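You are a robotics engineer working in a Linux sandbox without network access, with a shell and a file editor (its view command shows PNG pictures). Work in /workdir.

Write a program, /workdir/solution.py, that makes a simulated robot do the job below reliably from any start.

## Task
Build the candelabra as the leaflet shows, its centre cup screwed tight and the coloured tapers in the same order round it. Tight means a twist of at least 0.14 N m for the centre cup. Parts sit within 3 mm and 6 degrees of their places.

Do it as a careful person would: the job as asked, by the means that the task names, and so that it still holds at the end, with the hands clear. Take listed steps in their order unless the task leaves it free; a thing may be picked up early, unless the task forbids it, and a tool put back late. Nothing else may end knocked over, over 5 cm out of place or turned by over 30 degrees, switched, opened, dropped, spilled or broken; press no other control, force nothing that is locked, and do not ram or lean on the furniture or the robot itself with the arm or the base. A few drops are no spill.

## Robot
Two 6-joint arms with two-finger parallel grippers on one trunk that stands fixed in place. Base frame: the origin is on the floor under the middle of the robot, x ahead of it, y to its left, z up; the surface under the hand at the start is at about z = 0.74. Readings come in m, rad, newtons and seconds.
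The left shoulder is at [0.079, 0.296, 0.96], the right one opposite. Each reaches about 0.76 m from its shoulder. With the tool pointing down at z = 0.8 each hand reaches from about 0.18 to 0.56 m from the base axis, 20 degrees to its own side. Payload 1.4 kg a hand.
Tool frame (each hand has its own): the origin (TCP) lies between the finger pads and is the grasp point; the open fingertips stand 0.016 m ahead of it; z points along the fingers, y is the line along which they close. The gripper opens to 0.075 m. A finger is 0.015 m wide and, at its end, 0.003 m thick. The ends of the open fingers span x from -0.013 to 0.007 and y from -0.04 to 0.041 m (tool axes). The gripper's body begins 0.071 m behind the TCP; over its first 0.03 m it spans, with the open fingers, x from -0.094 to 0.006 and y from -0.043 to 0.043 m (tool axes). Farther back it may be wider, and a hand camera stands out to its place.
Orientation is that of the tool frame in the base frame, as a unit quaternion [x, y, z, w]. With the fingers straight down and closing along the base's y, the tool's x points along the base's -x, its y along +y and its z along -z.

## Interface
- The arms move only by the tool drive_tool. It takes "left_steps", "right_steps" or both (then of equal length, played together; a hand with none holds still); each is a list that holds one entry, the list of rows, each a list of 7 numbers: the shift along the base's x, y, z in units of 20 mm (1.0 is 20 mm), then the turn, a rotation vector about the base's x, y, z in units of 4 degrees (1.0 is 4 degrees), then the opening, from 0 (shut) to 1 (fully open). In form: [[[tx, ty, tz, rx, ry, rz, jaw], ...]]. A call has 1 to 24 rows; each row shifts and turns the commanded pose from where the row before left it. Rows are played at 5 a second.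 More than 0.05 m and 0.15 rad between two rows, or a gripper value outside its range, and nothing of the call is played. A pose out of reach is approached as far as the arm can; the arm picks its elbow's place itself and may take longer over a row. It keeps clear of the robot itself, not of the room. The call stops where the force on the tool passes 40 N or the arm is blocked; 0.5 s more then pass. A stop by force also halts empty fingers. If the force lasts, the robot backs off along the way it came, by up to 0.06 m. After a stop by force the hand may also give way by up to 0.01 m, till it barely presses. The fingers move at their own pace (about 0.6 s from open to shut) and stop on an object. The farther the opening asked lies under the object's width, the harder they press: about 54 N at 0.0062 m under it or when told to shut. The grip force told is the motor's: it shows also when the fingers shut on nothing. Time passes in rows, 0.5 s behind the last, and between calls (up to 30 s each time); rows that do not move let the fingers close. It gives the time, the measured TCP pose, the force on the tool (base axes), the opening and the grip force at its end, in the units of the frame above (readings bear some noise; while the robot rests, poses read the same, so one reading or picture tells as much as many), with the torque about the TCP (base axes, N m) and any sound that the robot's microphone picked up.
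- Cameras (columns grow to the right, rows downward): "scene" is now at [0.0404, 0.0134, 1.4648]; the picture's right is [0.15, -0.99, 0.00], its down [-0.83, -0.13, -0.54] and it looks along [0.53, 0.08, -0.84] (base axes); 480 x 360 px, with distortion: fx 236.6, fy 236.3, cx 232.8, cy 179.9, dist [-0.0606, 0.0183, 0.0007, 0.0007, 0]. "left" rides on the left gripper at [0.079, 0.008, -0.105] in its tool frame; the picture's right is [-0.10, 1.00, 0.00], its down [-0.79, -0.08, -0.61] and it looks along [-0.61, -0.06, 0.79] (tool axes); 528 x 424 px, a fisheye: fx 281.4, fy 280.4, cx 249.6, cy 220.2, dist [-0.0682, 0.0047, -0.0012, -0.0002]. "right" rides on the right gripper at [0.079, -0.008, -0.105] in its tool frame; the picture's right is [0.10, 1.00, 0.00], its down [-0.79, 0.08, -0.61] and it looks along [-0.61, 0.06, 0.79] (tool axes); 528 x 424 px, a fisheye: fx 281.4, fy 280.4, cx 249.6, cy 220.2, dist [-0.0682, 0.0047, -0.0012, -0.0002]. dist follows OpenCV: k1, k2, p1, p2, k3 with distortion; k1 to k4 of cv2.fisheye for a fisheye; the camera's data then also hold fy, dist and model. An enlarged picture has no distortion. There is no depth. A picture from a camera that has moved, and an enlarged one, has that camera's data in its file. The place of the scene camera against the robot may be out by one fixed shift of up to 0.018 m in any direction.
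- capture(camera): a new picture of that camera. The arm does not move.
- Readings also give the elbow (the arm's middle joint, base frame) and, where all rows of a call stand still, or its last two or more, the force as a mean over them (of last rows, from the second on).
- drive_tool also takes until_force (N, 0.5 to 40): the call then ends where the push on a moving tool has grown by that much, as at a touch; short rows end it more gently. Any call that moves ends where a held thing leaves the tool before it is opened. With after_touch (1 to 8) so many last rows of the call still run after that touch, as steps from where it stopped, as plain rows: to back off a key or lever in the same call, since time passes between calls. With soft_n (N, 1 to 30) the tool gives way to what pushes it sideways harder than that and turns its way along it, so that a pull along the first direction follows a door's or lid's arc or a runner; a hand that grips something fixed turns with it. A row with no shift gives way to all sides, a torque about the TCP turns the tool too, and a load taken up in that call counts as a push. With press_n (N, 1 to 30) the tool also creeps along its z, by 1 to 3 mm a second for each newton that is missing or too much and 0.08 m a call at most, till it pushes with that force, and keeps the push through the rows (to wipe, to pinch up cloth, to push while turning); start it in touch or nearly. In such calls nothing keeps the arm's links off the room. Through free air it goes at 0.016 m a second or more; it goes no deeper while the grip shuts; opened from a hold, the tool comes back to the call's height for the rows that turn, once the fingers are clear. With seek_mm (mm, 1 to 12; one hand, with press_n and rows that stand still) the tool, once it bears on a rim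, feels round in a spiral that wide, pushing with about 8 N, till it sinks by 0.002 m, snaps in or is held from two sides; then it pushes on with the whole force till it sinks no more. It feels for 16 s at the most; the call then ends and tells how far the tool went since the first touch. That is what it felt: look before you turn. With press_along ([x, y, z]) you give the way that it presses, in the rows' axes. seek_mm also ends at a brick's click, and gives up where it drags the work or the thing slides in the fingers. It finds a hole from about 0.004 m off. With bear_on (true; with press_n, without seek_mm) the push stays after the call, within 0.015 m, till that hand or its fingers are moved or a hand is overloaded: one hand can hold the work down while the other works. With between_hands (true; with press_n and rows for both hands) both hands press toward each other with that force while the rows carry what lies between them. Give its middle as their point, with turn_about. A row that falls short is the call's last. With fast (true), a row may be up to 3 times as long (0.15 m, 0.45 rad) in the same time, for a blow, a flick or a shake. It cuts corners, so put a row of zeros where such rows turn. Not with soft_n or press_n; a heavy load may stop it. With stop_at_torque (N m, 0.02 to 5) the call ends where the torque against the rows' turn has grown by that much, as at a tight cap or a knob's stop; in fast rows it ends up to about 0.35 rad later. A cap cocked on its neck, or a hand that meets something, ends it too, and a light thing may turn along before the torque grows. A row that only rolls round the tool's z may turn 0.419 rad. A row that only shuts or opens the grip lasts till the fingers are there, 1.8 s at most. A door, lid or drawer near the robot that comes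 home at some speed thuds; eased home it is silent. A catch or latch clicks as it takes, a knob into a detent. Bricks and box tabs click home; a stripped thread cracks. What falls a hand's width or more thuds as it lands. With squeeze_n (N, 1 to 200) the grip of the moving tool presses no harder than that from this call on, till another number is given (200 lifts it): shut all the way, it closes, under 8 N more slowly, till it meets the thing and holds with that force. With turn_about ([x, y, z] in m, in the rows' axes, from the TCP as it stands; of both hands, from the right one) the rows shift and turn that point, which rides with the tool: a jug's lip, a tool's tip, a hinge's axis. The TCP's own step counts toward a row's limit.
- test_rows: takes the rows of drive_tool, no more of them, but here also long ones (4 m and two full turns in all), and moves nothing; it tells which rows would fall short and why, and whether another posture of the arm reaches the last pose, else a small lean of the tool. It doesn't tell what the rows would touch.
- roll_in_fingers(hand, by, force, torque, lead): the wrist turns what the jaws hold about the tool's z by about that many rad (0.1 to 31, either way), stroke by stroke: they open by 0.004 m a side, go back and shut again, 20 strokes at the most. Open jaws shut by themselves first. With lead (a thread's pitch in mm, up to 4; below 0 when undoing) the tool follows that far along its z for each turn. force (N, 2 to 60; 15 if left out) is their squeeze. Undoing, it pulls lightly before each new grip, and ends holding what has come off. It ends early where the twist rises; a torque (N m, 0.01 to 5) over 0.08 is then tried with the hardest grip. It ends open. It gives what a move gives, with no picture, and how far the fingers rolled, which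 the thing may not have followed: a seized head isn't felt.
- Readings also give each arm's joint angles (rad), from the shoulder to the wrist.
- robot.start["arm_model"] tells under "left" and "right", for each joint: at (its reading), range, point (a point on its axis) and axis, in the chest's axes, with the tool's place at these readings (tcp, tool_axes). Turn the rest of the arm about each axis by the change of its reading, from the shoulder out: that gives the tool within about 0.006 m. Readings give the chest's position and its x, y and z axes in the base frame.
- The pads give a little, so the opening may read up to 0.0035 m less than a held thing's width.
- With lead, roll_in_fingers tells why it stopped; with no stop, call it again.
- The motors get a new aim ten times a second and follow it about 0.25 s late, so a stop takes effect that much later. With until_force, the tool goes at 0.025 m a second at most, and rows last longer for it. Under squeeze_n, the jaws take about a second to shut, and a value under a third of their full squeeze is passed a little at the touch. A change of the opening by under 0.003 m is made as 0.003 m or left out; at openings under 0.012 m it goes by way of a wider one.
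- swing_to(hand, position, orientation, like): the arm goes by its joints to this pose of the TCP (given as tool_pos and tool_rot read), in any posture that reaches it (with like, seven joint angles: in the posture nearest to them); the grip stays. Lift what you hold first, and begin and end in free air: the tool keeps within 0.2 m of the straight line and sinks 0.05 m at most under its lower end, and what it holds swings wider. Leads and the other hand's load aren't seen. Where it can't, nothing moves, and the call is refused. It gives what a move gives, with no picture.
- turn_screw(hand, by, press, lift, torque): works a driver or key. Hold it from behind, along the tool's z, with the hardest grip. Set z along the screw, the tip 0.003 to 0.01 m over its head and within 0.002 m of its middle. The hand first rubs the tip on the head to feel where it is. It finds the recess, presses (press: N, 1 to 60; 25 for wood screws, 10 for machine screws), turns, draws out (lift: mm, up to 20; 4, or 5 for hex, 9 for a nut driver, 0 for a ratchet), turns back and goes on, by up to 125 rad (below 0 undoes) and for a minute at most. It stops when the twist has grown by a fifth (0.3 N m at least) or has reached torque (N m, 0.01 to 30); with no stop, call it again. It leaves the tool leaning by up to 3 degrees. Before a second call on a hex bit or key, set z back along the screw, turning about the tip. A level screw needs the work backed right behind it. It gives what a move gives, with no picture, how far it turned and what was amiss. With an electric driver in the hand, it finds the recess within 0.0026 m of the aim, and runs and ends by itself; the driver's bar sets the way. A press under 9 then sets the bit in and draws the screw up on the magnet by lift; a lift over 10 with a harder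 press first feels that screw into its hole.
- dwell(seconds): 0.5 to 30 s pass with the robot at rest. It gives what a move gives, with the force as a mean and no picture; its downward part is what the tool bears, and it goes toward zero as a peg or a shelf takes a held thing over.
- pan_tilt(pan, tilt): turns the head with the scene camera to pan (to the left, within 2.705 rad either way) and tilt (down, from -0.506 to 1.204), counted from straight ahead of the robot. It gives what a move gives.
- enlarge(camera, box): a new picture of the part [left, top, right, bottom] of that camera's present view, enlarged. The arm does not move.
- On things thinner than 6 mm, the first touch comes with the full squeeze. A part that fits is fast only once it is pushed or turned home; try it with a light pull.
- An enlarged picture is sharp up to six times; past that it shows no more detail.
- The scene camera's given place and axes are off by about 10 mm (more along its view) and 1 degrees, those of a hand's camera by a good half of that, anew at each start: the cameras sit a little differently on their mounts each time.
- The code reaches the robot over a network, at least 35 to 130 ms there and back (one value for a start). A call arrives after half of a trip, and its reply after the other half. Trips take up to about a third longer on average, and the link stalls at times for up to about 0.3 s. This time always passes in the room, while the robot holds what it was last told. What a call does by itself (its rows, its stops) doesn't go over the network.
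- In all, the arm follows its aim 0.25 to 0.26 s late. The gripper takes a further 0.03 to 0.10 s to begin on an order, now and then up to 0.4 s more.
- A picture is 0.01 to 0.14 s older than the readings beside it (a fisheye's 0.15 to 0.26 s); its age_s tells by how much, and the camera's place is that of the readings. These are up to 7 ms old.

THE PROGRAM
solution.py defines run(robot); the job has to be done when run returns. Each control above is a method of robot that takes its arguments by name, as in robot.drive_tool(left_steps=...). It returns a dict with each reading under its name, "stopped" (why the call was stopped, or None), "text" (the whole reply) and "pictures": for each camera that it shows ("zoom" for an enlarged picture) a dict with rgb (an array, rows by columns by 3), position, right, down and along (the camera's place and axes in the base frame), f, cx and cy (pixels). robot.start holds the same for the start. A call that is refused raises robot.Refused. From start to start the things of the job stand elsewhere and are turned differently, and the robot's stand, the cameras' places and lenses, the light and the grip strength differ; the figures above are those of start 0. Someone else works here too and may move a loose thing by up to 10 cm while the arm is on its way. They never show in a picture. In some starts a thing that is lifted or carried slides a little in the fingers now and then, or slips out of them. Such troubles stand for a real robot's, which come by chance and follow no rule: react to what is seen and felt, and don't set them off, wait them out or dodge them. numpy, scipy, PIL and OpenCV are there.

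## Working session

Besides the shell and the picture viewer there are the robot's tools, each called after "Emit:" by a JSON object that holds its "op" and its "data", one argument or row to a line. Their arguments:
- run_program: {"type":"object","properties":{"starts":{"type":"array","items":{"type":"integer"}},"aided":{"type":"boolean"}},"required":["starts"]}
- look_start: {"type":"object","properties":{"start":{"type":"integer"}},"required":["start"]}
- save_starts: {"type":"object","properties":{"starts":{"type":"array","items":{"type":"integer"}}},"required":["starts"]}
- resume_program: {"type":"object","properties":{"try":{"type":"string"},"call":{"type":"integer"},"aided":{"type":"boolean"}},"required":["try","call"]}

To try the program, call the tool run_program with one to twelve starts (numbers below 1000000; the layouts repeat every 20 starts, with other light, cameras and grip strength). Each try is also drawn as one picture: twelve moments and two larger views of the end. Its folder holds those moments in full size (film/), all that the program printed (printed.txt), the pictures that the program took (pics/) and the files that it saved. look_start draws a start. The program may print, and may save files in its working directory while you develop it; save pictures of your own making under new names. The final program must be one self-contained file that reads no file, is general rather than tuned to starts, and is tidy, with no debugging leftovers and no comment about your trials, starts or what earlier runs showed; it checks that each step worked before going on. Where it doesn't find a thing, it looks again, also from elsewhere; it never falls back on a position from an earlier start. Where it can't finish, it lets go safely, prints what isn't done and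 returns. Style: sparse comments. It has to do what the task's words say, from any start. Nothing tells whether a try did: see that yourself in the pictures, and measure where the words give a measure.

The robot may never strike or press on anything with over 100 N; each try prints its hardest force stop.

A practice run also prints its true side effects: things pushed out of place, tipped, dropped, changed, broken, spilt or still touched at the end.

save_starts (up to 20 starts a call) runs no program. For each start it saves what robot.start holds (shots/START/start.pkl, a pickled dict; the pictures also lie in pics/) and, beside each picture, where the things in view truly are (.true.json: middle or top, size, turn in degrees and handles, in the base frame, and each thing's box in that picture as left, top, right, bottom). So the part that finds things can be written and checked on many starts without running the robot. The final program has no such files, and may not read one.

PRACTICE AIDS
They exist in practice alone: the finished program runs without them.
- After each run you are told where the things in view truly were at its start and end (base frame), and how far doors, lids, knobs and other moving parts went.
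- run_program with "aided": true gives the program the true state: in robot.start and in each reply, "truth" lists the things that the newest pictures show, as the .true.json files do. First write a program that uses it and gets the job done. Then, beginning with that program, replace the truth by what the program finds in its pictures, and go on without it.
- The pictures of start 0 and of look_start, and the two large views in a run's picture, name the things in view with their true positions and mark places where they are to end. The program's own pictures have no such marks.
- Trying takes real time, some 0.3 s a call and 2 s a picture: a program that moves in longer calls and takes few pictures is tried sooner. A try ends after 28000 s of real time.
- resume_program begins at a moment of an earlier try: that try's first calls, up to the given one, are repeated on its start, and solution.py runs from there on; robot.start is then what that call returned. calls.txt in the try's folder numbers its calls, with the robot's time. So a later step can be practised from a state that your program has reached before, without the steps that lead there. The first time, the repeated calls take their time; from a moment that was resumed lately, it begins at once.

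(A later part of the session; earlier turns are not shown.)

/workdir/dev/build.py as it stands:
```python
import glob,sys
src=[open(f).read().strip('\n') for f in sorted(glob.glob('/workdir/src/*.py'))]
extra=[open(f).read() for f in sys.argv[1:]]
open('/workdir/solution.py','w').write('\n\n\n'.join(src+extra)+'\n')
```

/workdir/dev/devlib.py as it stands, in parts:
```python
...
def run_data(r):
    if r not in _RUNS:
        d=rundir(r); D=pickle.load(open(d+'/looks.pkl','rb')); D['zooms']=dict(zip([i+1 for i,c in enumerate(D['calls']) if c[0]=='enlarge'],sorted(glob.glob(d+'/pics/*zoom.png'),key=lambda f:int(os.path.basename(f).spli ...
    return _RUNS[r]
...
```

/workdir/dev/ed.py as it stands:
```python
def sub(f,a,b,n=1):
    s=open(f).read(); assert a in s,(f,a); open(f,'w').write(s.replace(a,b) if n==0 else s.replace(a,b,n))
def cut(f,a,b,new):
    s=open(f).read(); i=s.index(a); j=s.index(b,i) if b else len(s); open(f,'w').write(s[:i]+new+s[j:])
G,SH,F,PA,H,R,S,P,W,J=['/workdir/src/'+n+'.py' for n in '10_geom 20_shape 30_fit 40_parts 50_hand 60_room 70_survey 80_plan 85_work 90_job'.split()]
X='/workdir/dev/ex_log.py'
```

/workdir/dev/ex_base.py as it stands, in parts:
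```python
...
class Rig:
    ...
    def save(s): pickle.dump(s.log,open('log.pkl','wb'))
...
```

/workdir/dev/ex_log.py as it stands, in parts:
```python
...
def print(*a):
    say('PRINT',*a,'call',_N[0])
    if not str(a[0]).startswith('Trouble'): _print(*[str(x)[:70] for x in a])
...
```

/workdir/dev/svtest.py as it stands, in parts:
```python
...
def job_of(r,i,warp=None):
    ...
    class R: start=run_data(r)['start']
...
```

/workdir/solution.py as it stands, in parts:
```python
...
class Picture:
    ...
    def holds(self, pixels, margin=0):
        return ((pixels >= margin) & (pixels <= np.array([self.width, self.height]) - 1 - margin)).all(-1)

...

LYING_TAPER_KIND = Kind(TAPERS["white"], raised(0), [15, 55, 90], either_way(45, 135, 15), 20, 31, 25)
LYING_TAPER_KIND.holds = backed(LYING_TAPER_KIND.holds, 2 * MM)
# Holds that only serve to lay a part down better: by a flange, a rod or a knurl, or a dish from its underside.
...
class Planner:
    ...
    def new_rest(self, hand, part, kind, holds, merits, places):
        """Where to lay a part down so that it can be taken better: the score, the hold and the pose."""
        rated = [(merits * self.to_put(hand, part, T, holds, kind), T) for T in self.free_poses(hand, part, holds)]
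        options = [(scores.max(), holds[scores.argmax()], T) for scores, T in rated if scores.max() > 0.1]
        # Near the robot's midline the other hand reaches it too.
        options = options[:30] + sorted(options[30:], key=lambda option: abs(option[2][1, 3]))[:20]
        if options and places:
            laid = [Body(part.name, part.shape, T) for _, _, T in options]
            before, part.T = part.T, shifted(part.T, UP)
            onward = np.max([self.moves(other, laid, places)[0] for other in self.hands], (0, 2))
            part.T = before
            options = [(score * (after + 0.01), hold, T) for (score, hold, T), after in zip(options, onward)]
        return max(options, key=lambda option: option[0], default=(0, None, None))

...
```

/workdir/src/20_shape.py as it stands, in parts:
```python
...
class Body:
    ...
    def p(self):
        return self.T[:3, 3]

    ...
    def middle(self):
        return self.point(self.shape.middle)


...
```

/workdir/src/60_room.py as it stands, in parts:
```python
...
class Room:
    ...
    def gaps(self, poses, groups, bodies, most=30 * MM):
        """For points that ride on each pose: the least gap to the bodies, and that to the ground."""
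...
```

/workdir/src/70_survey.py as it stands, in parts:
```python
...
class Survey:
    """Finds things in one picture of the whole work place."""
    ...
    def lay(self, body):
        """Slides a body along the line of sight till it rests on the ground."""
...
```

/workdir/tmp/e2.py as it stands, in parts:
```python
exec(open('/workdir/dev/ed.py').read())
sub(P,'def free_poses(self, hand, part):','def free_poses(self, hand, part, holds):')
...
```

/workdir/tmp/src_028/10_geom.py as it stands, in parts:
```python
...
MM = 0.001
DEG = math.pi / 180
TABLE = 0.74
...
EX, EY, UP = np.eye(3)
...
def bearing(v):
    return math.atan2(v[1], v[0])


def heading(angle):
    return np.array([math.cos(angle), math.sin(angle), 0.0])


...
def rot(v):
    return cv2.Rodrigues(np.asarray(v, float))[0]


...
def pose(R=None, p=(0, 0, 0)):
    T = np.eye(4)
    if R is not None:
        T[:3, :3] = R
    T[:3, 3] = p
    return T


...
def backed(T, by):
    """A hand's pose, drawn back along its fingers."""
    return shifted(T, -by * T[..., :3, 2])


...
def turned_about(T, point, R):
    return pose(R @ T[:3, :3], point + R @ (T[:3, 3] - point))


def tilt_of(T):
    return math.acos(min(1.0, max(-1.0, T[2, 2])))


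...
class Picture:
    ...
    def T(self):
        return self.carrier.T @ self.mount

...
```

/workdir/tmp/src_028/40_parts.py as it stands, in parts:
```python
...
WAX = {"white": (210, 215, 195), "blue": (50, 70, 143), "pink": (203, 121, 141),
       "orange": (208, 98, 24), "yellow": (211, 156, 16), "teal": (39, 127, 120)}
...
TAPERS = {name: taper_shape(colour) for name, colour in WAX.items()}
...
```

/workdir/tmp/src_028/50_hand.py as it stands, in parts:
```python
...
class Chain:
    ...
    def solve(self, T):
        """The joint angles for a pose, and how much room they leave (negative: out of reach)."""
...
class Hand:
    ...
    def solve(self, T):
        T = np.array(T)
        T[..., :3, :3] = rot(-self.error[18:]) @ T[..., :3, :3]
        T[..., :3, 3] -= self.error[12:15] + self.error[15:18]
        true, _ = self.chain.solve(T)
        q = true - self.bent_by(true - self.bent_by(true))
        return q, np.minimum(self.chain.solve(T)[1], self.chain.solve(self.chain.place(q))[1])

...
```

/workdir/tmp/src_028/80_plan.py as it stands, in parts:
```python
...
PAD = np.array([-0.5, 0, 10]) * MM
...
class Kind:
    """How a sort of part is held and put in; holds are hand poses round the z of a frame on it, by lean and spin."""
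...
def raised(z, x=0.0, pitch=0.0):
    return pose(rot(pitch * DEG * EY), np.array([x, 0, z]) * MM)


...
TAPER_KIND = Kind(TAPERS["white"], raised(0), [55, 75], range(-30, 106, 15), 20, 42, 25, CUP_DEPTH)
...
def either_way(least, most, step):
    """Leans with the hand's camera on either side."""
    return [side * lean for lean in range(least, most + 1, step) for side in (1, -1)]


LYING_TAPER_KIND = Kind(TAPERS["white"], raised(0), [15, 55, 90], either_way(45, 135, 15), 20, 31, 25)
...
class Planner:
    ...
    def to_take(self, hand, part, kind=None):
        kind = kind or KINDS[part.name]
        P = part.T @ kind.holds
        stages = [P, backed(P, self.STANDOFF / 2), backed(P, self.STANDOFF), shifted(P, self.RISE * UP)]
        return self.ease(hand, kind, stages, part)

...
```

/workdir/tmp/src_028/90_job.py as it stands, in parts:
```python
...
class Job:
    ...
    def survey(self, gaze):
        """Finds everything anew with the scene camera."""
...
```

Emit:
{"op": "run_program", "data": {
  "starts": [96,85,89,93,94,92]
}}

```text
start 96: the program ran to its end; ended at 1243 s after 893 calls; force stops 0; side effects: none; picture: runs/029_start96/film.png
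truly, at the start (base frame, m): candelabra foot middle [0.491, 0.184, 0.794], turned 61.0 degrees; candelabra arm middle [0.384, 0.364, 0.758], turned -110.0 degrees; candelabra arm middle [0.443, 0.507, 0.78], turned 90.0 degrees; candelabra arm middle [0.495, 0.507, 0.78], turned 90.0 degrees; candelabra arm middle [0.547, 0.507, 0.78], turned 90.0 degrees; candelabra arm middle [0.661, 0.53, 0.765], turned 99.0 degrees; drip dish middle [0.39, -0.03, 0.754], turned -90.0 degrees; blue taper middle [0.61, -0.115, 0.807], turned -90.0 degrees; drip dish middle [0.39, -0.115, 0.754], turned -90.0 degrees; teal taper middle [0.55, -0.047, 0.807], turned -90.0 degrees; drip dish middle [0.575, -0.247, 0.753], turned -165.0 degrees; yellow taper middle [0.61, -0.183, 0.807], turned -90.0 degrees; drip dish middle [0.475, -0.03, 0.754], turned -90.0 degrees; orange taper middle [0.55, -0.183, 0.807], turned -90.0 degrees; drip dish middle [0.475, -0.115, 0.754], turned -90.0 degrees; pink taper middle [0.61, -0.047, 0.807], turned -90.0 degrees
truly, at the end (base frame, m): candelabra foot middle [0.408, 0.177, 0.794], turned -22.0 degrees; candelabra arm middle [0.347, 0.14, 0.839], turned -148.0 degrees; candelabra arm middle [0.479, 0.172, 0.839], turned -4.0 degrees; candelabra arm middle [0.435, 0.243, 0.839], turned 68.0 degrees; candelabra arm middle [0.425, 0.108, 0.839], turned -76.0 degrees; candelabra arm middle [0.353, 0.223, 0.839], turned 140.0 degrees; drip dish middle [0.315, 0.119, 0.858], turned 33.0 degrees; blue taper middle [0.518, 0.169, 0.909], turned -34.0 degrees; drip dish middle [0.517, 0.169, 0.858], turned -126.0 degrees; teal taper middle [0.449, 0.279, 0.909], turned -142.0 degrees; drip dish middle [0.434, 0.071, 0.858], turned 153.0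 degrees; yellow taper middle [0.323, 0.248, 0.909], turned -100.0 degrees; drip dish middle [0.408, 0.177, 0.887], turned -100.0 degrees; orange taper middle [0.314, 0.119, 0.909], turned -43.0 degrees; drip dish middle [0.45, 0.278, 0.858], turned -23.0 degrees; pink taper middle [0.434, 0.07, 0.909], turned -30.0 degrees
The candelabra is built.

start 85: the program ran to its end; ended at 1408 s after 946 calls; force stops 0; side effects: none; picture: runs/029_start85/film.png
truly, at the start (base frame, m): candelabra foot middle [0.459, 0.15, 0.794], turned -16.0 degrees; candelabra arm middle [0.335, 0.514, 0.78], turned 91.0 degrees; candelabra arm middle [0.527, 0.338, 0.759], turned 117.0 degrees; candelabra arm middle [0.439, 0.516, 0.78], turned 91.0 degrees; candelabra arm middle [0.491, 0.516, 0.78], turned 91.0 degrees; candelabra arm middle [0.543, 0.517, 0.78], turned 91.0 degrees; drip dish middle [0.334, 0.003, 0.754], turned -64.0 degrees; blue taper middle [0.56, -0.115, 0.807], turned -90.0 degrees; drip dish middle [0.329, -0.085, 0.754], turned 90.0 degrees; teal taper middle [0.5, -0.047, 0.807], turned -90.0 degrees; drip dish middle [0.34, -0.2, 0.754], turned -90.0 degrees; yellow taper middle [0.56, -0.183, 0.807], turned -90.0 degrees; drip dish middle [0.425, -0.03, 0.754], turned -90.0 degrees; orange taper middle [0.5, -0.183, 0.807], turned -90.0 degrees; drip dish middle [0.425, -0.115, 0.754], turned -90.0 degrees; pink taper middle [0.56, -0.047, 0.807], turned -90.0 degrees
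truly, at the end (base frame, m): candelabra foot middle [0.345, 0.161, 0.794], turned -17.0 degrees; candelabra arm middle [0.287, 0.202, 0.839], turned 145.0 degrees; candelabra arm middle [0.289, 0.118, 0.839], turned -143.0 degrees; candelabra arm middle [0.366, 0.229, 0.839], turned 73.0 degrees; candelabra arm middle [0.369, 0.094, 0.839], turned -71.0 degrees; candelabra arm middle [0.416, 0.163, 0.839], turned 1.0 degrees; drip dish middle [0.377, 0.265, 0.858], turned -154.0 degrees; blue taper middle [0.258, 0.094, 0.909], turned -33.0 degrees; drip dish middle [0.258, 0.095, 0.858], turned -94.0 degrees; teal taper middle [0.383, 0.057, 0.909], turned -72.0 degrees; drip dish middle [0.345, 0.162, 0.887], turned 0.0 degrees; yellow taper middle [0.455, 0.163, 0.909], turned -119.0 degrees; drip dish middle [0.255, 0.222, 0.858], turned 144.0 degrees; orange taper middle [0.377, 0.266, 0.909], turned -76.0 degrees; drip dish middle [0.453, 0.164, 0.858], turned -139.0 degrees; pink taper middle [0.254, 0.224, 0.909], turned -24.0 degrees
The candelabra is built.

start 89: the program ran to its end; ended at 1182 s after 816 calls; force stops 0; side effects: none; picture: runs/029_start89/film.png
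truly, at the start (base frame, m): candelabra foot middle [0.442, 0.15, 0.794], turned 177.0 degrees; candelabra arm middle [0.357, 0.332, 0.759], turned 93.0 degrees; candelabra arm middle [0.386, 0.481, 0.78], turned 97.0 degrees; candelabra arm middle [0.437, 0.488, 0.78], turned 97.0 degrees; candelabra arm middle [0.489, 0.494, 0.78], turned 97.0 degrees; candelabra arm middle [0.541, 0.5, 0.78], turned 97.0 degrees; drip dish middle [0.34, -0.08, 0.754], turned -90.0 degrees; blue taper middle [0.56, -0.165, 0.807], turned -90.0 degrees; drip dish middle [0.34, -0.165, 0.754], turned -90.0 degrees; teal taper middle [0.5, -0.097, 0.807], turned -90.0 degrees; drip dish middle [0.33, -0.272, 0.754], turned -121.0 degrees; yellow taper middle [0.56, -0.233, 0.807], turned -90.0 degrees; drip dish middle [0.431, -0.052, 0.754], turned -178.0 degrees; orange taper middle [0.5, -0.233, 0.807], turned -90.0 degrees; drip dish middle [0.425, -0.165, 0.754], turned -90.0 degrees; pink taper middle [0.56, -0.097, 0.807], turned -90.0 degrees
truly, at the end (base frame, m): candelabra foot middle [0.371, 0.112, 0.794], turned 178.0 degrees; candelabra arm middle [0.415, 0.168, 0.839], turned 52.0 degrees; candelabra arm middle [0.303, 0.092, 0.839], turned -164.0 degrees; candelabra arm middle [0.369, 0.04, 0.839], turned -92.0 degrees; candelabra arm middle [0.331, 0.171, 0.839], turned 124.0 degrees; candelabra arm middle [0.438, 0.088, 0.839], turned -20.0 degrees; drip dish middle [0.437, 0.198, 0.858], turned 126.0 degrees; blue taper middle [0.475, 0.075, 0.909], turned 27.0 degrees; drip dish middle [0.369, 0.002, 0.858], turned -108.0 degrees; teal taper middle [0.439, 0.199, 0.909], turned -143.0 degrees; drip dish middle [0.31, 0.202, 0.858], turned -120.0 degrees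; yellow taper middle [0.31, 0.203, 0.909], turned -101.0 degrees; drip dish middle [0.266, 0.08, 0.858], turned -163.0 degrees; orange taper middle [0.265, 0.081, 0.909], turned -13.0 degrees; drip dish middle [0.371, 0.111, 0.887], turned 4.0 degrees; pink taper middle [0.368, 0.001, 0.909], turned -77.0 degrees
The candelabra is built.

start 93: the program ran to its end; ended at 1414 s after 999 calls; force stops 0; side effects: none; picture: runs/029_start93/film.png
truly, at the start (base frame, m): candelabra foot middle [0.469, 0.126, 0.794], turned 169.0 degrees; candelabra arm middle [0.307, 0.452, 0.78], turned 89.0 degrees; candelabra arm middle [0.359, 0.451, 0.78], turned 89.0 degrees; candelabra arm middle [0.411, 0.45, 0.78], turned 89.0 degrees; candelabra arm middle [0.53, 0.52, 0.758], turned -99.0 degrees; candelabra arm middle [0.591, 0.297, 0.765], turned 76.0 degrees; drip dish middle [0.348, -0.052, 0.754], turned 179.0 degrees; blue taper middle [0.556, -0.168, 0.807], turned -91.0 degrees; drip dish middle [0.336, -0.165, 0.754], turned -91.0 degrees; teal taper middle [0.497, -0.099, 0.807], turned -91.0 degrees; drip dish middle [0.332, -0.269, 0.754], turned -145.0 degrees; yellow taper middle [0.555, -0.236, 0.807], turned -91.0 degrees; drip dish middle [0.422, -0.081, 0.754], turned -91.0 degrees; orange taper middle [0.495, -0.235, 0.807], turned -91.0 degrees; drip dish middle [0.425, -0.206, 0.754], turned -95.0 degrees; pink taper middle [0.557, -0.1, 0.807], turned -91.0 degrees
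truly, at the end (base frame, m): candelabra foot middle [0.356, 0.144, 0.794], turned 171.0 degrees; candelabra arm middle [0.286, 0.134, 0.839], turned -171.0 degrees; candelabra arm middle [0.324, 0.208, 0.839], turned 117.0 degrees; candelabra arm middle [0.407, 0.194, 0.839], turned 45.0 degrees; candelabra arm middle [0.345, 0.074, 0.839], turned -99.0 degrees; candelabra arm middle [0.42, 0.112, 0.839], turned -27.0 degrees; drip dish middle [0.433, 0.221, 0.858], turned 40.0 degrees; blue taper middle [0.454, 0.094, 0.909], turned -43.0 degrees; drip dish middle [0.249, 0.129, 0.858], turned 53.0 degrees; teal taper middle [0.435, 0.222, 0.909], turned -150.0 degrees; drip dish middle [0.339, 0.037, 0.858], turned -173.0 degrees; yellow taper middle [0.306, 0.243, 0.909], turned -94.0 degrees; drip dish middle [0.307, 0.241, 0.858], turned -142.0 degrees; orange taper middle [0.247, 0.129, 0.909], turned -6.0 degrees; drip dish middle [0.357, 0.145, 0.887], turned 18.0 degrees; pink taper middle [0.339, 0.036, 0.909], turned -69.0 degrees
The candelabra is built.

start 94: the program ran to its end; ended at 1704 s after 1141 calls; force stops 0; side effects: none; picture: runs/029_start94/film.png
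truly, at the start (base frame, m): candelabra foot middle [0.506, 0.02, 0.794], turned 127.0 degrees; candelabra arm middle [0.357, 0.354, 0.759], turned -26.0 degrees; candelabra arm middle [0.435, 0.354, 0.78], turned 85.0 degrees; candelabra arm middle [0.487, 0.35, 0.78], turned 85.0 degrees; candelabra arm middle [0.538, 0.345, 0.78], turned 85.0 degrees; candelabra arm middle [0.671, 0.319, 0.753], turned -116.0 degrees; drip dish middle [0.378, -0.257, 0.754], turned -88.0 degrees; blue taper middle [0.601, -0.333, 0.807], turned -88.0 degrees; drip dish middle [0.381, -0.342, 0.754], turned -88.0 degrees; teal taper middle [0.538, -0.267, 0.807], turned -88.0 degrees; drip dish middle [0.385, -0.427, 0.754], turned -88.0 degrees; yellow taper middle [0.604, -0.401, 0.807], turned -88.0 degrees; drip dish middle [0.511, -0.203, 0.752], turned -146.0 degrees; orange taper middle [0.544, -0.403, 0.807], turned -88.0 degrees; drip dish middle [0.466, -0.338, 0.754], turned -88.0 degrees; pink taper middle [0.598, -0.265, 0.807], turned -88.0 degrees
truly, at the end (base frame, m): candelabra foot middle [0.404, 0.078, 0.794], turned 25.0 degrees; candelabra arm middle [0.375, 0.143, 0.839], turned 115.0 degrees; candelabra arm middle [0.39, 0.009, 0.839], turned -101.0 degrees; candelabra arm middle [0.467, 0.043, 0.839], turned -29.0 degrees; candelabra arm middle [0.457, 0.127, 0.839], turned 43.0 degrees; candelabra arm middle [0.334, 0.07, 0.839], turned -173.0 degrees; drip dish middle [0.485, 0.152, 0.858], turned -94.0 degrees; blue taper middle [0.574, -0.342, 0.775], turned -11.0 degrees; drip dish middle [0.5, 0.025, 0.858], turned 10.0 degrees; teal taper middle [0.5, 0.024, 0.909], turned -111.0 degrees; drip dish middle [0.296, 0.065, 0.858], turned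 -9.0 degrees; yellow taper middle [0.485, 0.153, 0.909], turned -93.0 degrees; drip dish middle [0.383, -0.028, 0.858], turned 156.0 degrees; orange taper middle [0.359, 0.179, 0.909], turned 39.0 degrees; drip dish middle [0.405, 0.078, 0.887], turned -20.0 degrees; pink taper middle [0.295, 0.066, 0.909], turned -10.0 degrees
Not done: blue not in place

start 92: the program ran to its end; ended at 1270 s after 921 calls; force stops 0; side effects: none; picture: runs/029_start92/film.png
truly, at the start (base frame, m): candelabra foot middle [0.483, -0.03, 0.794], turned -76.0 degrees; candelabra arm middle [0.321, 0.357, 0.753], turned -44.0 degrees; candelabra arm middle [0.471, 0.359, 0.78], turned 89.0 degrees; candelabra arm middle [0.523, 0.358, 0.78], turned 89.0 degrees; candelabra arm middle [0.575, 0.357, 0.78], turned 89.0 degrees; candelabra arm middle [0.627, 0.355, 0.78], turned 89.0 degrees; drip dish middle [0.383, -0.184, 0.753], turned 39.0 degrees; blue taper middle [0.61, -0.315, 0.807], turned -90.0 degrees; drip dish middle [0.39, -0.315, 0.754], turned -90.0 degrees; teal taper middle [0.55, -0.247, 0.807], turned -90.0 degrees; drip dish middle [0.393, -0.421, 0.754], turned 55.0 degrees; yellow taper middle [0.61, -0.383, 0.807], turned -90.0 degrees; drip dish middle [0.542, -0.181, 0.752], turned 166.0 degrees; orange taper middle [0.55, -0.383, 0.807], turned -90.0 degrees; drip dish middle [0.475, -0.315, 0.754], turned -90.0 degrees; pink taper middle [0.61, -0.247, 0.807], turned -90.0 degrees
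truly, at the end (base frame, m): candelabra foot middle [0.391, 0.065, 0.794], turned -46.0 degrees; candelabra arm middle [0.379, -0.005, 0.839], turned -100.0 degrees; candelabra arm middle [0.36, 0.129, 0.839], turned 116.0 degrees; candelabra arm middle [0.321, 0.055, 0.839], turned -172.0 degrees; candelabra arm middle [0.442, 0.115, 0.839], turned 44.0 degrees; candelabra arm middle [0.454, 0.032, 0.839], turned -28.0 degrees; drip dish middle [0.47, 0.142, 0.858], turned 49.0 degrees; blue taper middle [0.488, 0.013, 0.909], turned -69.0 degrees; drip dish middle [0.373, -0.042, 0.858], turned -59.0 degrees; teal taper middle [0.47, 0.142, 0.909], turned 12.0 degrees; drip dish middle [0.487, 0.014, 0.858], turned 37.0 degrees; yellow taper middle [0.343, 0.165, 0.909], turned -49.0 degrees; drip dish middle [0.392, 0.066, 0.887], turned 120.0 degrees; orange taper middle [0.282, 0.05, 0.909], turned -21.0 degrees; drip dish middle [0.344, 0.164, 0.858], turned 3.0 degrees; pink taper middle [0.372, -0.043, 0.909], turned -85.0 degrees
The candelabra is built.
```

```bash
cd /workdir; for s in 96 85 89 93 92; do echo == $s $(tail -1 runs/029_start$s/log.txt); grep -E "^(FALL|SHIFT|LAY|PRINT)" runs/029_start$s/log.txt | grep -v "staged fall" | cut -c1-110; done; echo == 94; grep -E "^(FALL|SHIFT|LAY|PRINT)" runs/029_start94/log.txt | grep -v "staged fall" | cut -c1-110 | head -50
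```

```text
== 96 real 2301.4006106853485
FALL centre cup [0.475 0.382 0.778]
FALL dish [0.482 -0.056 0.858]
FALL pink [0.618 -0.085 0.870]
PRINT The candelabra is built. call 893
== 85 real 2633.5152447223663
PRINT Trouble: the arm does not go in. call 121
SHIFT arm left plain [0.510 0.340 0.762] tilt 51 pad [88 0 36] lean 23
LAY [0.413 0.695 0.754] tilt 60
FALL centre cup [0.401 0.380 0.808]
FALL white [0.491 -0.112 0.803]
FALL blue [0.544 -0.112 0.783]
FALL pink [0.533 -0.028 0.806]
PRINT Trouble: the blue lies otherwise than it seemed. call 841
SHIFT blue right makeshift w20 [0.598 -0.096 0.763] tilt 111 pad [1 -0 14] lean 24
LAY [0.294 -0.359 0.750] tilt 90
PRINT The candelabra is built. call 946
== 89 real 2235.5942153930664
FALL centre cup [0.464 0.334 0.814]
SHIFT centre cup left makeshift w52 [0.530 0.262 0.761] tilt 103 pad [0 -0 4] lean 3
LAY [0.432 0.494 0.775] tilt 98
FALL dish [0.433 -0.142 0.843]
FALL blue [0.533 -0.168 0.796]
PRINT The candelabra is built. call 816
== 93 real 2740.758276462555
PRINT Trouble: something is in the way of the left hand. call 182
LAY [0.399 0.627 0.754] tilt 60
SHIFT arm left plain [0.533 0.522 0.757] tilt 90 pad [88 0 36] lean 19
LAY [0.501 0.676 0.754] tilt 60
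FALL centre cup [0.366 0.340 0.818]
PRINT Trouble: the right arm was stopped: stopped in row 6 (right hand): the held thing left the tool; the com
PRINT Trouble: the dish is not where it was expected. call 543
PRINT Trouble: the white is not where it was expected. call 782
PRINT The candelabra is built. call 999
== 92 real 2349.6458990573883
PRINT Trouble: the left arm was stopped: stopped in row 6 (left hand): the held thing left the tool; the comma
FALL centre cup [0.506 0.237 0.869]
FALL white [0.550 -0.329 0.817]
FALL blue [0.528 -0.323 0.851]
SHIFT blue right makeshift w20 [0.465 -0.323 0.758] tilt 90 pad [-1 0 91] lean 45
LAY [0.416 -0.277 0.748] tilt 0
PRINT The candelabra is built. call 921
== 94
PRINT Trouble: the arm does not go in. call 159
SHIFT arm left makeshift w7 [0.677 0.311 0.753] tilt 92 pad [56 -0 -4] lean 25
LAY [0.524 0.521 0.746] tilt 90
FALL centre cup [0.501 0.240 0.812]
FALL teal [0.549 -0.230 0.797]
FALL yellow [0.611 -0.399 0.819]
FALL orange [0.553 -0.387 0.795]
FALL pink [0.597 -0.237 0.797]
FALL blue [0.597 -0.286 0.807]
SHIFT pink right makeshift w20 [0.300 -0.088 0.754] tilt 84 pad [-1 0 91] lean 42
LAY [0.456 -0.081 0.740] tilt 0
SHIFT orange right makeshift w20 [0.596 -0.479 0.754] tilt 98 pad [-2 -0 56] lean 40
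LAY [0.480 -0.365 0.748] tilt 0
PRINT Trouble: no hand can take the blue. call 957
PRINT Trouble: no hand can take the blue. call 965
PRINT Trouble: no hand can take the blue. call 971
SHIFT yellow right makeshift w20 [0.628 -0.463 0.763] tilt 109 pad [-2 -1 55] lean 34
LAY [0.451 -0.124 0.750] tilt 90
PRINT Trouble: something is in the way of the left hand. call 1006
PRINT Trouble: no way was found for the left hand. call 1007
PRINT Trouble: no hand can take the blue. call 1052
PRINT Trouble: no hand can take the blue. call 1061
PRINT Trouble: no hand can take the blue. call 1067
PRINT Trouble: no hand can take the blue. call 1075
PRINT Trouble: no hand can take the blue. call 1081
PRINT Trouble: no hand can take the blue. call 1087
PRINT Trouble: no hand can take the blue. call 1095
PRINT Trouble: no hand can take the blue. call 1101
PRINT Trouble: no hand can take the blue. call 1107
PRINT Trouble: no hand can take the blue. call 1115
PRINT Trouble: no hand can take the blue. call 1121
PRINT Trouble: no hand can take the blue. call 1127
PRINT Trouble: no hand can take the blue. call 1135
PRINT Trouble: no hand can take the blue. call 1141
PRINT Not done: blue not in place call 1141
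```

```bash
cd /workdir; grep -B12 -A3 "in the way" runs/029_start93/log.txt | cut -c1-170 | head -24; echo; grep -B10 -A8 "in the way" runs/029_start94/log.txt | cut -c1-170 | head -24; echo; grep -B7 "is not where" runs/029_start93/log.txt | cut -c1-190; grep -n -B22 -A12 "in the way" src/50_hand.py | cut -d- -f2- | cut -c1-170
```

```text
   #173 drive_tool t=229.7 l n=4 F=[-1.3 0.5 6.9] w=27.1  
   above True [0.3 0.7 0.5] fo0.65/239 ar0.60/227
LOOK #174 ok foot moved [-0.6 -0.3 0.2] [-0.1 -0.1 0.1] held [-2.3 1.0 -17.5] [1.4 -15.7 -1.5] fo0.63/623 ar0.58/449 ar0.26/6 ar0.71/98 ar0.64/127 1.4s
   lower to 13.0: [-2.3 -11.9 28.7] [-13.3 6.0 0.7]
   #176 drive_tool t=236.8 l n=24 F=[0.1 0.4 10.3] w=26.6  
   #177 drive_tool t=242.2 l n=24 F=[1.7 -3.4 10.4] w=26.6  
   #178 drive_tool t=243.8 l n=5 F=[-2.0 0.5 13.8] w=26.6  
   above True [0.9 0.9 -0.8] fo0.70/263 ar0.74/313
LOOK #179 ok foot moved [-0.1 -0.8 1.7] [-0.1 0.1 0.0] held [13.8 -9.1 6.9] [-13.2 -14.0 9.1] fo0.68/535 ar0.65/509 ar0.51/46 ar0.72/88 ar0.68/145 1.6s
   wiggle to 14.0: [3.9 11.2 22.1] [-13.6 2.6 -16.9] C
   #181 drive_tool t=248.3 l n=11 F=[4.2 -0.5 21.7] w=26.6  
   #182 drive_tool t=250.8 l n=9 F=[2.5 5.6 34.9] w=26.6  
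PRINT Trouble: something is in the way of the left hand. call 182
   #183 drive_tool t=252.6 l n=6 F=[-0.4 -0.1 -0.8] w=26.4  
   #184 drive_tool t=255.2 l n=10 F=[-0.6 0.5 -0.4] w=26.4  
   route 2 nodes

   next_move left yellow at [0.461 -0.120 0.749] tilt 87 lean 45 -> [0.501 0.149 0.853]
>> take yellow   call 999
   route 2 nodes
   #1000 drive_tool t=1519.7 l n=24 F=[-0.1 -0.8 0.5] w=42.1  
   #1001 drive_tool t=1523.1 l n=14 F=[-0.9 0.8 0.0] w=42.1  
LOOK #1002 ok yellow moved [-8.6 5.4 -6.9] [-0.4 1.6 -1.7] ye0.84/197 bo0.56/86 ar0.00/0 di0.00/0 ar0.00/0 0.3s
   #1003 drive_tool t=1524.8 l n=4 F=[-0.6 3.2 0.9] w=42.1  
LOOK #1004 ok yellow moved [2.0 -0.3 1.1] [0.3 0.2 -0.1] ye0.84/198 bo0.49/85 ar0.00/0 di0.00/0 ar0.00/0 0.2s
   #1005 drive_tool t=1526.7 l n=5 F=[-4.1 4.8 6.0] w=41.6  
   #1006 drive_tool t=1528.1 l n=4 F=[-6.4 1.8 7.6] w=41.6  
PRINT Trouble: something is in the way of the left hand. call 1006
   #1007 drive_tool t=1529.7 l n=5 F=[0.5 1.3 -0.6] w=42.1  
PRINT Trouble: no way was found for the left hand. call 1007
   route 3 nodes
   #1008 drive_tool t=1551.8 l n=24 F=[2.2 0.5 0.3] w=42.1  
   #1009 drive_tool t=1555.6 l n=16 F=[1.1 2.1 1.4] w=42.1  
   #1010 pan_tilt t=1557.2 l n=0 F=[1.0 0.2 0.8] w=42.1  
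   #1011 capture t=0.0 l n=0 F=[] w=0.0  
SURVEY call 1017 found 19 members 16 foot [0.411 0.072 0.739] -101  11s ['blue', 'teal', 'yellow', 'orange', 'pink']

   #537 drive_tool t=793.0 r n=5 F=[-2.7 -3.8 2.8] w=53.5  
   above True [-0.0 -0.0 -0.0] di0.78/49
LOOK #538 ok arm moved [0.2 -0.2 0.3] [0.6 -0.1 0.0] held [-0.2 0.1 0.4] [0.3 -0.1 0.0] ar0.63/177 di0.53/272 ar0.79/139 ar0.04/23 fo0.55/225 1.0s
   lower to -4.0: [-2.2 -1.5 5.5] [1.0 0.1 -0.5]
   #540 drive_tool t=799.6 r n=24 F=[-0.9 -2.5 2.3] w=53.5  
   #541 drive_tool t=800.8 r n=3 F=[0.0 -0.1 3.2] w=53.5  
LOOK #542 LOST arm moved [0.0 0.0 0.0] [0.0 0.0 0.0] held [0.0 0.0 0.0] [0.0 0.0 0.0] ar0.64/172 di0.41/229 ar0.81/127 ar0.00/0 fo0.67/158 2.6s
PRINT Trouble: the dish is not where it was expected. call 543
--
   above True [0.7 -3.7 -1.5] ce0.70/190 wh0.77/118
LOOK #776 ok centre cup moved [0.1 -0.2 -0.2] [-0.4 0.3 0.1] held [4.4 -0.4 -1.5] [0.1 0.0 -0.5] ce0.63/483 wh0.68/208 di0.67/290 ar0.57/60 ar0.68/78 1.7s
   lower to -4.0: [0.3 -0.3 -2.9] [-1.2 2.0 -0.9]
   #778 drive_tool t=1128.9 l n=1 F=[-2.1 1.4 2.4] w=19.2  
   #779 drive_tool t=1129.9 l n=1 F=[-0.2 0.3 0.0] w=42.2  
   #780 drive_tool t=1131.5 l n=5 F=[1.2 0.0 0.0] w=42.2  
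LOOK #781 LOST white moved [0.0 0.0 0.0] [0.0 0.0 0.0] wh0.40/139 di0.78/132 ce0.60/262 ar0.69/50 ar0.71/64 3.7s
PRINT Trouble: the white is not where it was expected. call 782
    def nudge(self, goal, point, slack, free=True):
        """A short move toward a pose, by the joints that promise to land best: one that turns back lands worse."""
        J = self.chain.jacobian(self.q + self.bent_by(self.q))
        J[:3] -= skew(self.T[:3, :3] @ point) @ J[3:]
        A, wanted = J / slack[:, None] * self.JOINT_SETS[:, None], self.misfit(goal, point) / slack
        worth = np.linalg.norm(A, axis=1)
        normal = A.transpose(0, 2, 1) @ A + np.eye(6) * (0.002 * worth[:, None] ** 2 + 1)
        steps = np.linalg.solve(normal, (wanted @ A)[..., None])[..., 0]
        scatter = np.where(np.sign(steps) * self.lag > 0.6 * self.play, 8e-4, 0.35 * self.play) + 0.04 * abs(steps)
        cost = (((A @ steps[..., None])[..., 0] - wanted) ** 2 + (scatter * worth) ** 2).sum(1)
        step = steps[1 + cost[1:].argmin()]
        self.follow([self.q + np.where(abs(step) > 4e-4, np.sign(step) * np.maximum(abs(step), 1.1e-3), 0)], 0.005, free, 1)

    def settle(self, goal, point, slack, tries=6):
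        """Moves to a pose, and corrects till a point that rides on the hand is in place within the slack."""
        if norm(self.misfit(goal, point)[:3]) > 7 * MM:
            self.line(goal, 0.01)
        for done in range(tries):
            misfit = self.misfit(goal, point)
            if np.linalg.norm((misfit / slack).reshape(2, 3), axis=1).max() < 1:
                break
            if done and norm(misfit[:3]) > 9 * MM:
296:                raise Failed(f"something is in the way of the {self.side} hand")
            self.nudge(goal, point, slack)

    def relax(self):
        """Takes back whatever the motors are commanded beyond where they are."""
        self.send([self.q + np.clip(self.lag, -0.3 * self.play, 0.3 * self.play)])

    def open_to(self, width, squeeze=None):
        self.jaw = float(np.clip(width / 0.075, 0, 1))
        options = {"squeeze_n": squeeze} if squeeze else {}
        self.send([self.q + self.lag], **options)
        if width:
            self.lag = np.clip(self.lag, -self.play, self.play)
```

```bash
cd /workdir; cat > tmp/mc7.py <<'E'
exec(open('/workdir/dev/svtest.py').read().split("if __name__")[0])
import copy
def variant(yaws=(0,),opening=31,back=2,heights=(15,55,90),leans=either_way(45,135,15)):
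    k=Kind(TAPERS['white'],raised(0),heights,leans,20,opening,25); H=backed(k.holds,back*MM); out=[]
    for y in yaws:
        pads=(H@np.r_[PAD,1])[...,:3]; ax=np.cross(H[...,:3,1],UP); T=H.copy()
        for i in np.ndindex(H.shape[:2]): T[i]=turned_about(H[i],pads[i],rot(y*DEG*ax[i]))
        out.append(T)
    k.holds=np.vstack(out); return k
V={'now':[TAPER_KIND,LYING_TAPER_KIND],'obl20':[variant((20,-20),38)],'obl35':[variant((35,-35),46,2,(35,65))],'back4':[variant((0,),28,4)],'lean30':[variant((0,),31,2,(15,55,90),[30,-30,150,-150])]}
def go(r):
    n=len(run_data(r)['surveys']); i=[k for k,s in enumerate(run_data(r)['surveys']) if sum(1 for p in s['parts'] if p[0]=='dish' and p[2])==6][0]
    job,pic,s,held=job_of(r,i); job.survey(()); room=job.room; rng=np.random.default_rng(1); S=Survey(room,pic)
    tapers=[b for b in room.parts if b.name in WAX and b.on in room.boards]; res=[]
    while len(res)<22:
        t=tapers[rng.integers(len(tapers))]; keep=t.T; gone=[b for b in tapers if b is not t]
        room.parts=[b for b in room.parts if b not in gone]
        a=rng.uniform(0,6.28); mid=t.middle()+rng.uniform(.03,.12)*heading(a); mid[2]=TABLE+.02; R=rot(a*UP)@rot(90*DEG*EY)
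        t.T=pose(R,mid-R@t.shape.middle); S.lay(t)
        if room.gaps(t.T,[TAPER_KIND.skin],[b for b in room.parts if b is not t])[0][0]>0:
            res.append([t.middle()[0],t.middle()[1],t.middle()[2]-TABLE]+[max(job.planner.to_take(w.hand,t,k).max() for w in job.workers for k in ks) for ks in V.values()])
        t.T=keep; room.parts+=gone
    return res
if __name__=='__main__':
    with Pool(2) as p: R=np.vstack(p.map(go,[d.split('/')[-2] for d in sorted(glob.glob('/workdir/runs/028*/looks.pkl'))],1))
    np.save('/workdir/tmp/mc7.npy',R); bad=R[:,3]<.03; print(len(R),'bad',bad.mean().round(2),'on block',(R[:,2]>.031).mean().round(2),(bad&(R[:,2]>.031)).mean().round(2))
    for j,n in enumerate(V): print(n,(R[bad,3+j]>.05).mean().round(2))
    print('any',(R[bad,4:]>.05).any(1).mean()); print(R[bad&~(R[:,4:]>.05).any(1)][:,:3].round(2).tolist())
E
time python3 tmp/mc7.py
```

```text
220 bad 0.17 on block 0.33 0.03
now 0.0
obl20 0.43
obl35 0.35
back4 0.54
lean30 0.0
any 0.6486486486486487
[[0.73, -0.23, 0.01], [0.67, -0.12, 0.01], [0.66, -0.35, 0.01], [0.73, -0.35, 0.01], [0.69, -0.32, 0.01], [0.74, -0.36, 0.01], [0.69, -0.36, 0.01], [0.69, -0.32, 0.01], [0.68, -0.33, 0.01], [0.73, -0.13, 0.01], [0.68, -0.01, 0.01], [0.69, -0.09, 0.01], [0.68, -0.1, 0.01]]
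real	1m43.257s
user	3m16.871s
sys	0m1.121s
```

```bash
cd /workdir; cat > tmp/t7.py <<'E'
exec(open('/workdir/dev/svtest.py').read().split("if __name__")[0])
r='029_start94'; n=len(run_data(r)['surveys'])
for i in (n-1,n-2,n-4,n-7):
    job,pic,s,held=job_of(r,i); job.survey(()); b=[b for b in job.room.parts if b.name=='blue'][0]; h=job.workers[1].hand
    print(b.middle().round(3),round(tilt_of(b.T)/DEG),round(bearing(b.T[:3,2])/DEG),[job.planner.to_take(h,b,k).max().round(3) for k in (TAPER_KIND,LYING_TAPER_KIND)])
    k=LYING_TAPER_KIND; P=b.T@k.holds; q,room=h.solve(P); th,gr=job.planner.gaps(h,q.reshape(-1,6),k.fingers,b,.016); ok=room.ravel()>.03
    print('  reachable',ok.sum(),'best gaps',np.sort(th[ok])[-5:]/MM)
E
python3 tmp/t7.py
```

```text
[ 0.586 -0.344  0.774] 91 -100 [np.float64(0.0), np.float64(0.0)]
  reachable 205 best gaps [1.7082 1.7242 1.8453 2.2015 2.3235]
[ 0.586 -0.344  0.774] 91 -100 [np.float64(0.0), np.float64(0.0)]
  reachable 206 best gaps [1.697  1.7755 1.8836 2.2015 2.3104]
[ 0.585 -0.344  0.773] 91 -100 [np.float64(0.0), np.float64(0.006)]
  reachable 205 best gaps [1.6332 1.7084 1.8785 2.2847 2.508 ]
[ 0.582 -0.345  0.773] 91 -100 [np.float64(0.0), np.float64(0.033)]
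  reachable 204 best gaps [1.5854 1.7705 1.9682 2.3428 2.6025]
```

```bash
cd /workdir; cat > tmp/e1.py <<'E'
exec(open('/workdir/dev/ed.py').read())
sub(P,'either_way(45, 135, 15), 20, 31, 25)','either_way(45, 135, 15), 20, 30, 25)')
sub(P,'backed(LYING_TAPER_KIND.holds, 2 * MM)','backed(LYING_TAPER_KIND.holds, 3 * MM)')
sub(P,'''        options = [(scores.max(), holds[scores.argmax()], T) for scores, T in rated if scores.max() > 0.1]
''','''        least = min(0.1, 0.3 * np.max(merits))
        options = [(scores.max(), holds[scores.argmax()], T) for scores, T in rated if scores.max() > least]
''')
E
python3 tmp/e1.py; python3 tmp/t7.py | grep -v reach; python3 dev/build.py; awk 'length>135' solution.py | wc -l; awk '{print length}' solution.py | sort -n | tail -3; grep -n "#" solution.py | grep -v "^[0-9]*:# ---" | cut -c1-150; head -22 solution.py; python3 - <<'E'
import ast,re
s=open('/workdir/solution.py').read(); t=ast.parse(s)
names=[n.name for n in ast.walk(t) if isinstance(n,(ast.FunctionDef,ast.ClassDef))]+[x.id for n in t.body if isinstance(n,ast.Assign) for g in n.targets for x in ast.walk(g) if isinstance(x,ast.Name)]
print([n for n in names if len(re.findall(r'\b'+n+r'\b',s))<2])
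E
```

```text
[ 0.586 -0.344  0.774] 91 -100 [np.float64(0.0), np.float64(0.152)]
[ 0.586 -0.344  0.774] 91 -100 [np.float64(0.0), np.float64(0.151)]
[ 0.585 -0.344  0.773] 91 -100 [np.float64(0.0), np.float64(0.173)]
[ 0.582 -0.345  0.773] 91 -100 [np.float64(0.0), np.float64(0.183)]
3
136
138
145
604:            # A whole outline may show a little wider or narrower than it is.
793:# Sections of a finger: z, the two x, the inner face, the outer face at each x.
840:# Each sort of loose part: its name, how it may look, and how many there are.
954:    # The error's terms: joint offsets, give per unit of load, a shift of the base, a passing remainder.
1653:# Held across, an arm swivels between the pads when it is pressed in.
1669:# Holds that only serve to lay a part down better: by a flange, a rod or a knurl, or a dish from its underside.
1774:            # Held on edge and tipped a little farther, it falls over onto its underside.
1777:            # A round part is rolled so that the hand stays above it.
1796:        # Near the robot's midline the other hand reaches it too.
1885:TIGHT = 0.35  # N m as read, of which the wrist's friction may be 0.15
2186:            # A taper's end is easily taken for the rim of its cup, so the last clear look at it is trusted.
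2329:                # The sockets count counter-clockwise.
"""Builds the candelabra of the leaflet: arms, centre cup, drip dishes, tapers."""
import contextlib
import functools
import itertools
import math

import cv2
import numpy as np
from scipy.optimize import linear_sum_assignment
from scipy.spatial import ConvexHull
from scipy.spatial.transform import Rotation

cv2.setNumThreads(1)

MM = 0.001
DEG = math.pi / 180
TABLE = 0.74
BOARD = TABLE + 8 * MM
EX, EY, UP = np.eye(3)
HANDS = ("left", "right")


[]
```

```bash
cd /workdir; awk 'length>132 {print FILENAME":"FNR": "$0}' src/*.py; sed -n '/def lay_taper/,/def candelabra/p' src/70_survey.py
```

```text
src/40_parts.py:39:     return with_cup(shape.circle(26 * MM, 8.25 * MM, CREASE), [(0, 0), (26, 0), (26, 8.2), (8.3, 14), (8.3, 32)], CENTRE_CUP_TOP).done()
src/85_work.py:87:         if target.name in WAX and target.seat is None and tilt_of(target.T) > 45 * DEG and self.turned_round(picture, target, fit.others):
src/90_job.py:118:                                      * (hand.solve(way[:, None, None] @ FOOT_KIND.holds)[1].min(0) > 0.08) for hand in planner.hands])
src/90_job.py:134:         scores = [self.place_scores(loose, [Place(name, p.base, p.seat) for name, p in zip(order, self.tapers)]) for order in orders]
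src/90_job.py:177:                     options.append((*self.planner.new_rest(worker.hand, part, kind, holds, merits[best], empty), worker, part, kind))
src/90_job.py:234:         return [f"{place.name or 'taper'} not in place" for place in self.places if not place.part] + ["centre cup not tight"] * (not self.tight)
    def lay_taper(self, taper):
        """Lowers a taper along the line of sight till it stands, or till no other pitch lets it lie lower."""
        middle, axis, standing = taper.middle(), taper.T[:3, 2], tilt_of(taper.T) < 45 * DEG
        turns = np.array([rot(bearing(axis) * UP) @ rot(pitch * DEG * EY) for pitch in ([0] if standing else range(63, 118, 3))])
        spine = np.outer([0] if standing else np.arange(4, 100, 6), MM * UP) - taper.shape.middle
        middles = self.picture.on_level(self.picture.project(middle), TABLE + np.arange(100, 0, -1)[:, None] * MM)
        points = middles[:, None, None] + spine @ turns.transpose(0, 2, 1)
        gaps = (points[..., 2] - self.room.floor(points)).min(-1) - (not standing) * TAPER_RADIUS * MM
        level = np.argmax(gaps.max(1) < 0.5 * MM)
        R = turns[gaps[level].argmax()]
        taper.T = pose(R, middles[level] - R @ taper.shape.middle)

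    def lay(self, body):
        """Slides a body along the line of sight till it rests on the ground."""
        if body.name in WAX:
            return self.lay_taper(body)
        if body.name == "dish":
            body.T = turned_about(body.T, body.middle(), self.room.lean_at(body.p) @ attitudes(body.shape)[0] @ body.T[:3, :3].T)
        ray = unit(body.middle() - self.picture.T[:3, 3])
        points = body.point(body.shape.hull)
        body.T = shifted(body.T, ray * (points[:, 2] - self.room.ground(points, -3 * MM)).min() / -ray[2])
        higher = np.array([shifted(body.T, -by * MM * ray) for by in range(0, 40, 4)])
        gaps = self.room.gaps(higher, [body.shape.hull], self.room.boards + self.named("foot"), 0.0)[0]
        body.T = higher[np.argmax(gaps > -4 * MM)]

    def guesses(self, name, shape, turns, patch, worth):
        """Bodies whose outlines cover most of the colour near a patch, and their twins with the same outline."""
        centre = self.picture.on_level(patch.mean(0), BOARD + 10 * MM)
        low, high = patch.min(0) // 2, patch.max(0) // 2
        guesses = []
        for R in turns:
            body = Body(name, shape, pose(R, centre - R @ shape.middle))
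            self.lay(body)
            corner, shown = silhouette(self.picture, body, 2)
            size = np.array(shown.shape[::-1])
            start, end = np.minimum(low, high - size) - 6, np.maximum(high, low + size) + 6
            window = worth[start[1] + 400:end[1] + 400, start[0] + 400:end[0] + 400]
            _, score, _, at = cv2.minMaxLoc(cv2.matchTemplate(window, shown.astype(np.float32), cv2.TM_CCORR))
            pixel = self.picture.project(body.middle()) + 2 * (start + at - corner)
            body.T = shifted(body.T, self.picture.on_level(pixel, body.middle()[2]) - body.middle())
            guesses.append((score, body))
        guesses.sort(key=lambda guess: -guess[0])
        best = [body for score, body in guesses[:5] if score > 0.75 * guesses[0][0] and score > 40]
        ray = unit(centre - self.picture.T[:3, 3])
        twins = [(np.eye(3) - 2 * np.outer(ray, ray)) @ b.T[:3, :3] @ np.diag([1, -1, 1]) @ b.T[:3, :3].T for b in best]
        return best + [Body(name, shape, turned_about(b.T, b.middle(), R)) for b, R in zip(best, twins) if name != "dish"]

    def too_wide(self, mask):
        """Where patches of a colour are too wide for a taper, as a cloth is."""
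        wide = np.zeros_like(mask)
        for patch in blobs(closed(opened(mask & ~grown(self.taken, 9), 5), 7), 1000):
            if min(cv2.minAreaRect(self.picture.on_level(patch, BOARD)[:, :2].astype(np.float32))[1]) > 50 * MM:
                wide |= grown(filled(mask, patch), 21)
        return wide

    def rate(self, body, mask):
        """Fits a guess at a loose part, and tells how much speaks for it."""
        wax = body.name in WAX
        if wax:
            self.lay(body)
            self.fit(body, LYING).seek(self.picture, [body], 20, 3)
        for widths in ((4, 2.5, 1.5, 1), (4, 2.5, 1.5, 1), (1.5, 1)):
            self.lay(body)
            doubt = FLAT * 2 if body.name == "dish" else spread(1, 3) * widths[0]
            fit = self.fit(body, doubt).refine(widths, 220 if widths[0] > 2 else 2000)
        share = self.share(body, mask)
        if body.match < (0.55 if wax else 0.4) or share < 0.55 or body.shape is UPTURNED and self.evenness(body) < 0.67:
            return 0
        odds = 2 if body.shape is UPTURNED else 1.25 if wax and tilt_of(body.T) < 3 * DEG else 1
        return (body.match - 0.35) * fit.sought[body] * share * odds

    def hunt(self, *names):
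        """Finds loose parts of one colour."""
        sorts = [sort for sort in SORTS if sort[0] in names]
        mask, wax = self.mask(sorts[0][1]), names[0] in WAX
        passed = self.too_wide(mask) if wax else np.zeros_like(mask)
        while True:
            missing = [(name, shape) for name, shape, count in sorts if len(self.named(name)) < count]
            left = mask & ~grown(self.taken, 5) & ~passed
            patches = blobs(closed(opened(left, 3), 7), 220)
            if not missing or not patches:
                return
            worth = np.pad(np.where(left, 1, np.where(self.taken | self.glare & wax, 0, -0.6))[::2, ::2].astype(np.float32), 400)
            results = [(self.rate(body, mask), body) for name, shape in missing
                       for body in self.guesses(name, shape, resting_turns(shape), patches[0], worth)]
            score, body = max(results, key=lambda result: result[0], default=(0, None))
            if score:
                body.doubt = STANDING if tilt_of(body.T) < 2 * DEG else LYING
                self.add(body)
            else:
                passed[tuple(patches[0].T[::-1])] = True

    def candelabra(self, foot, members):
```

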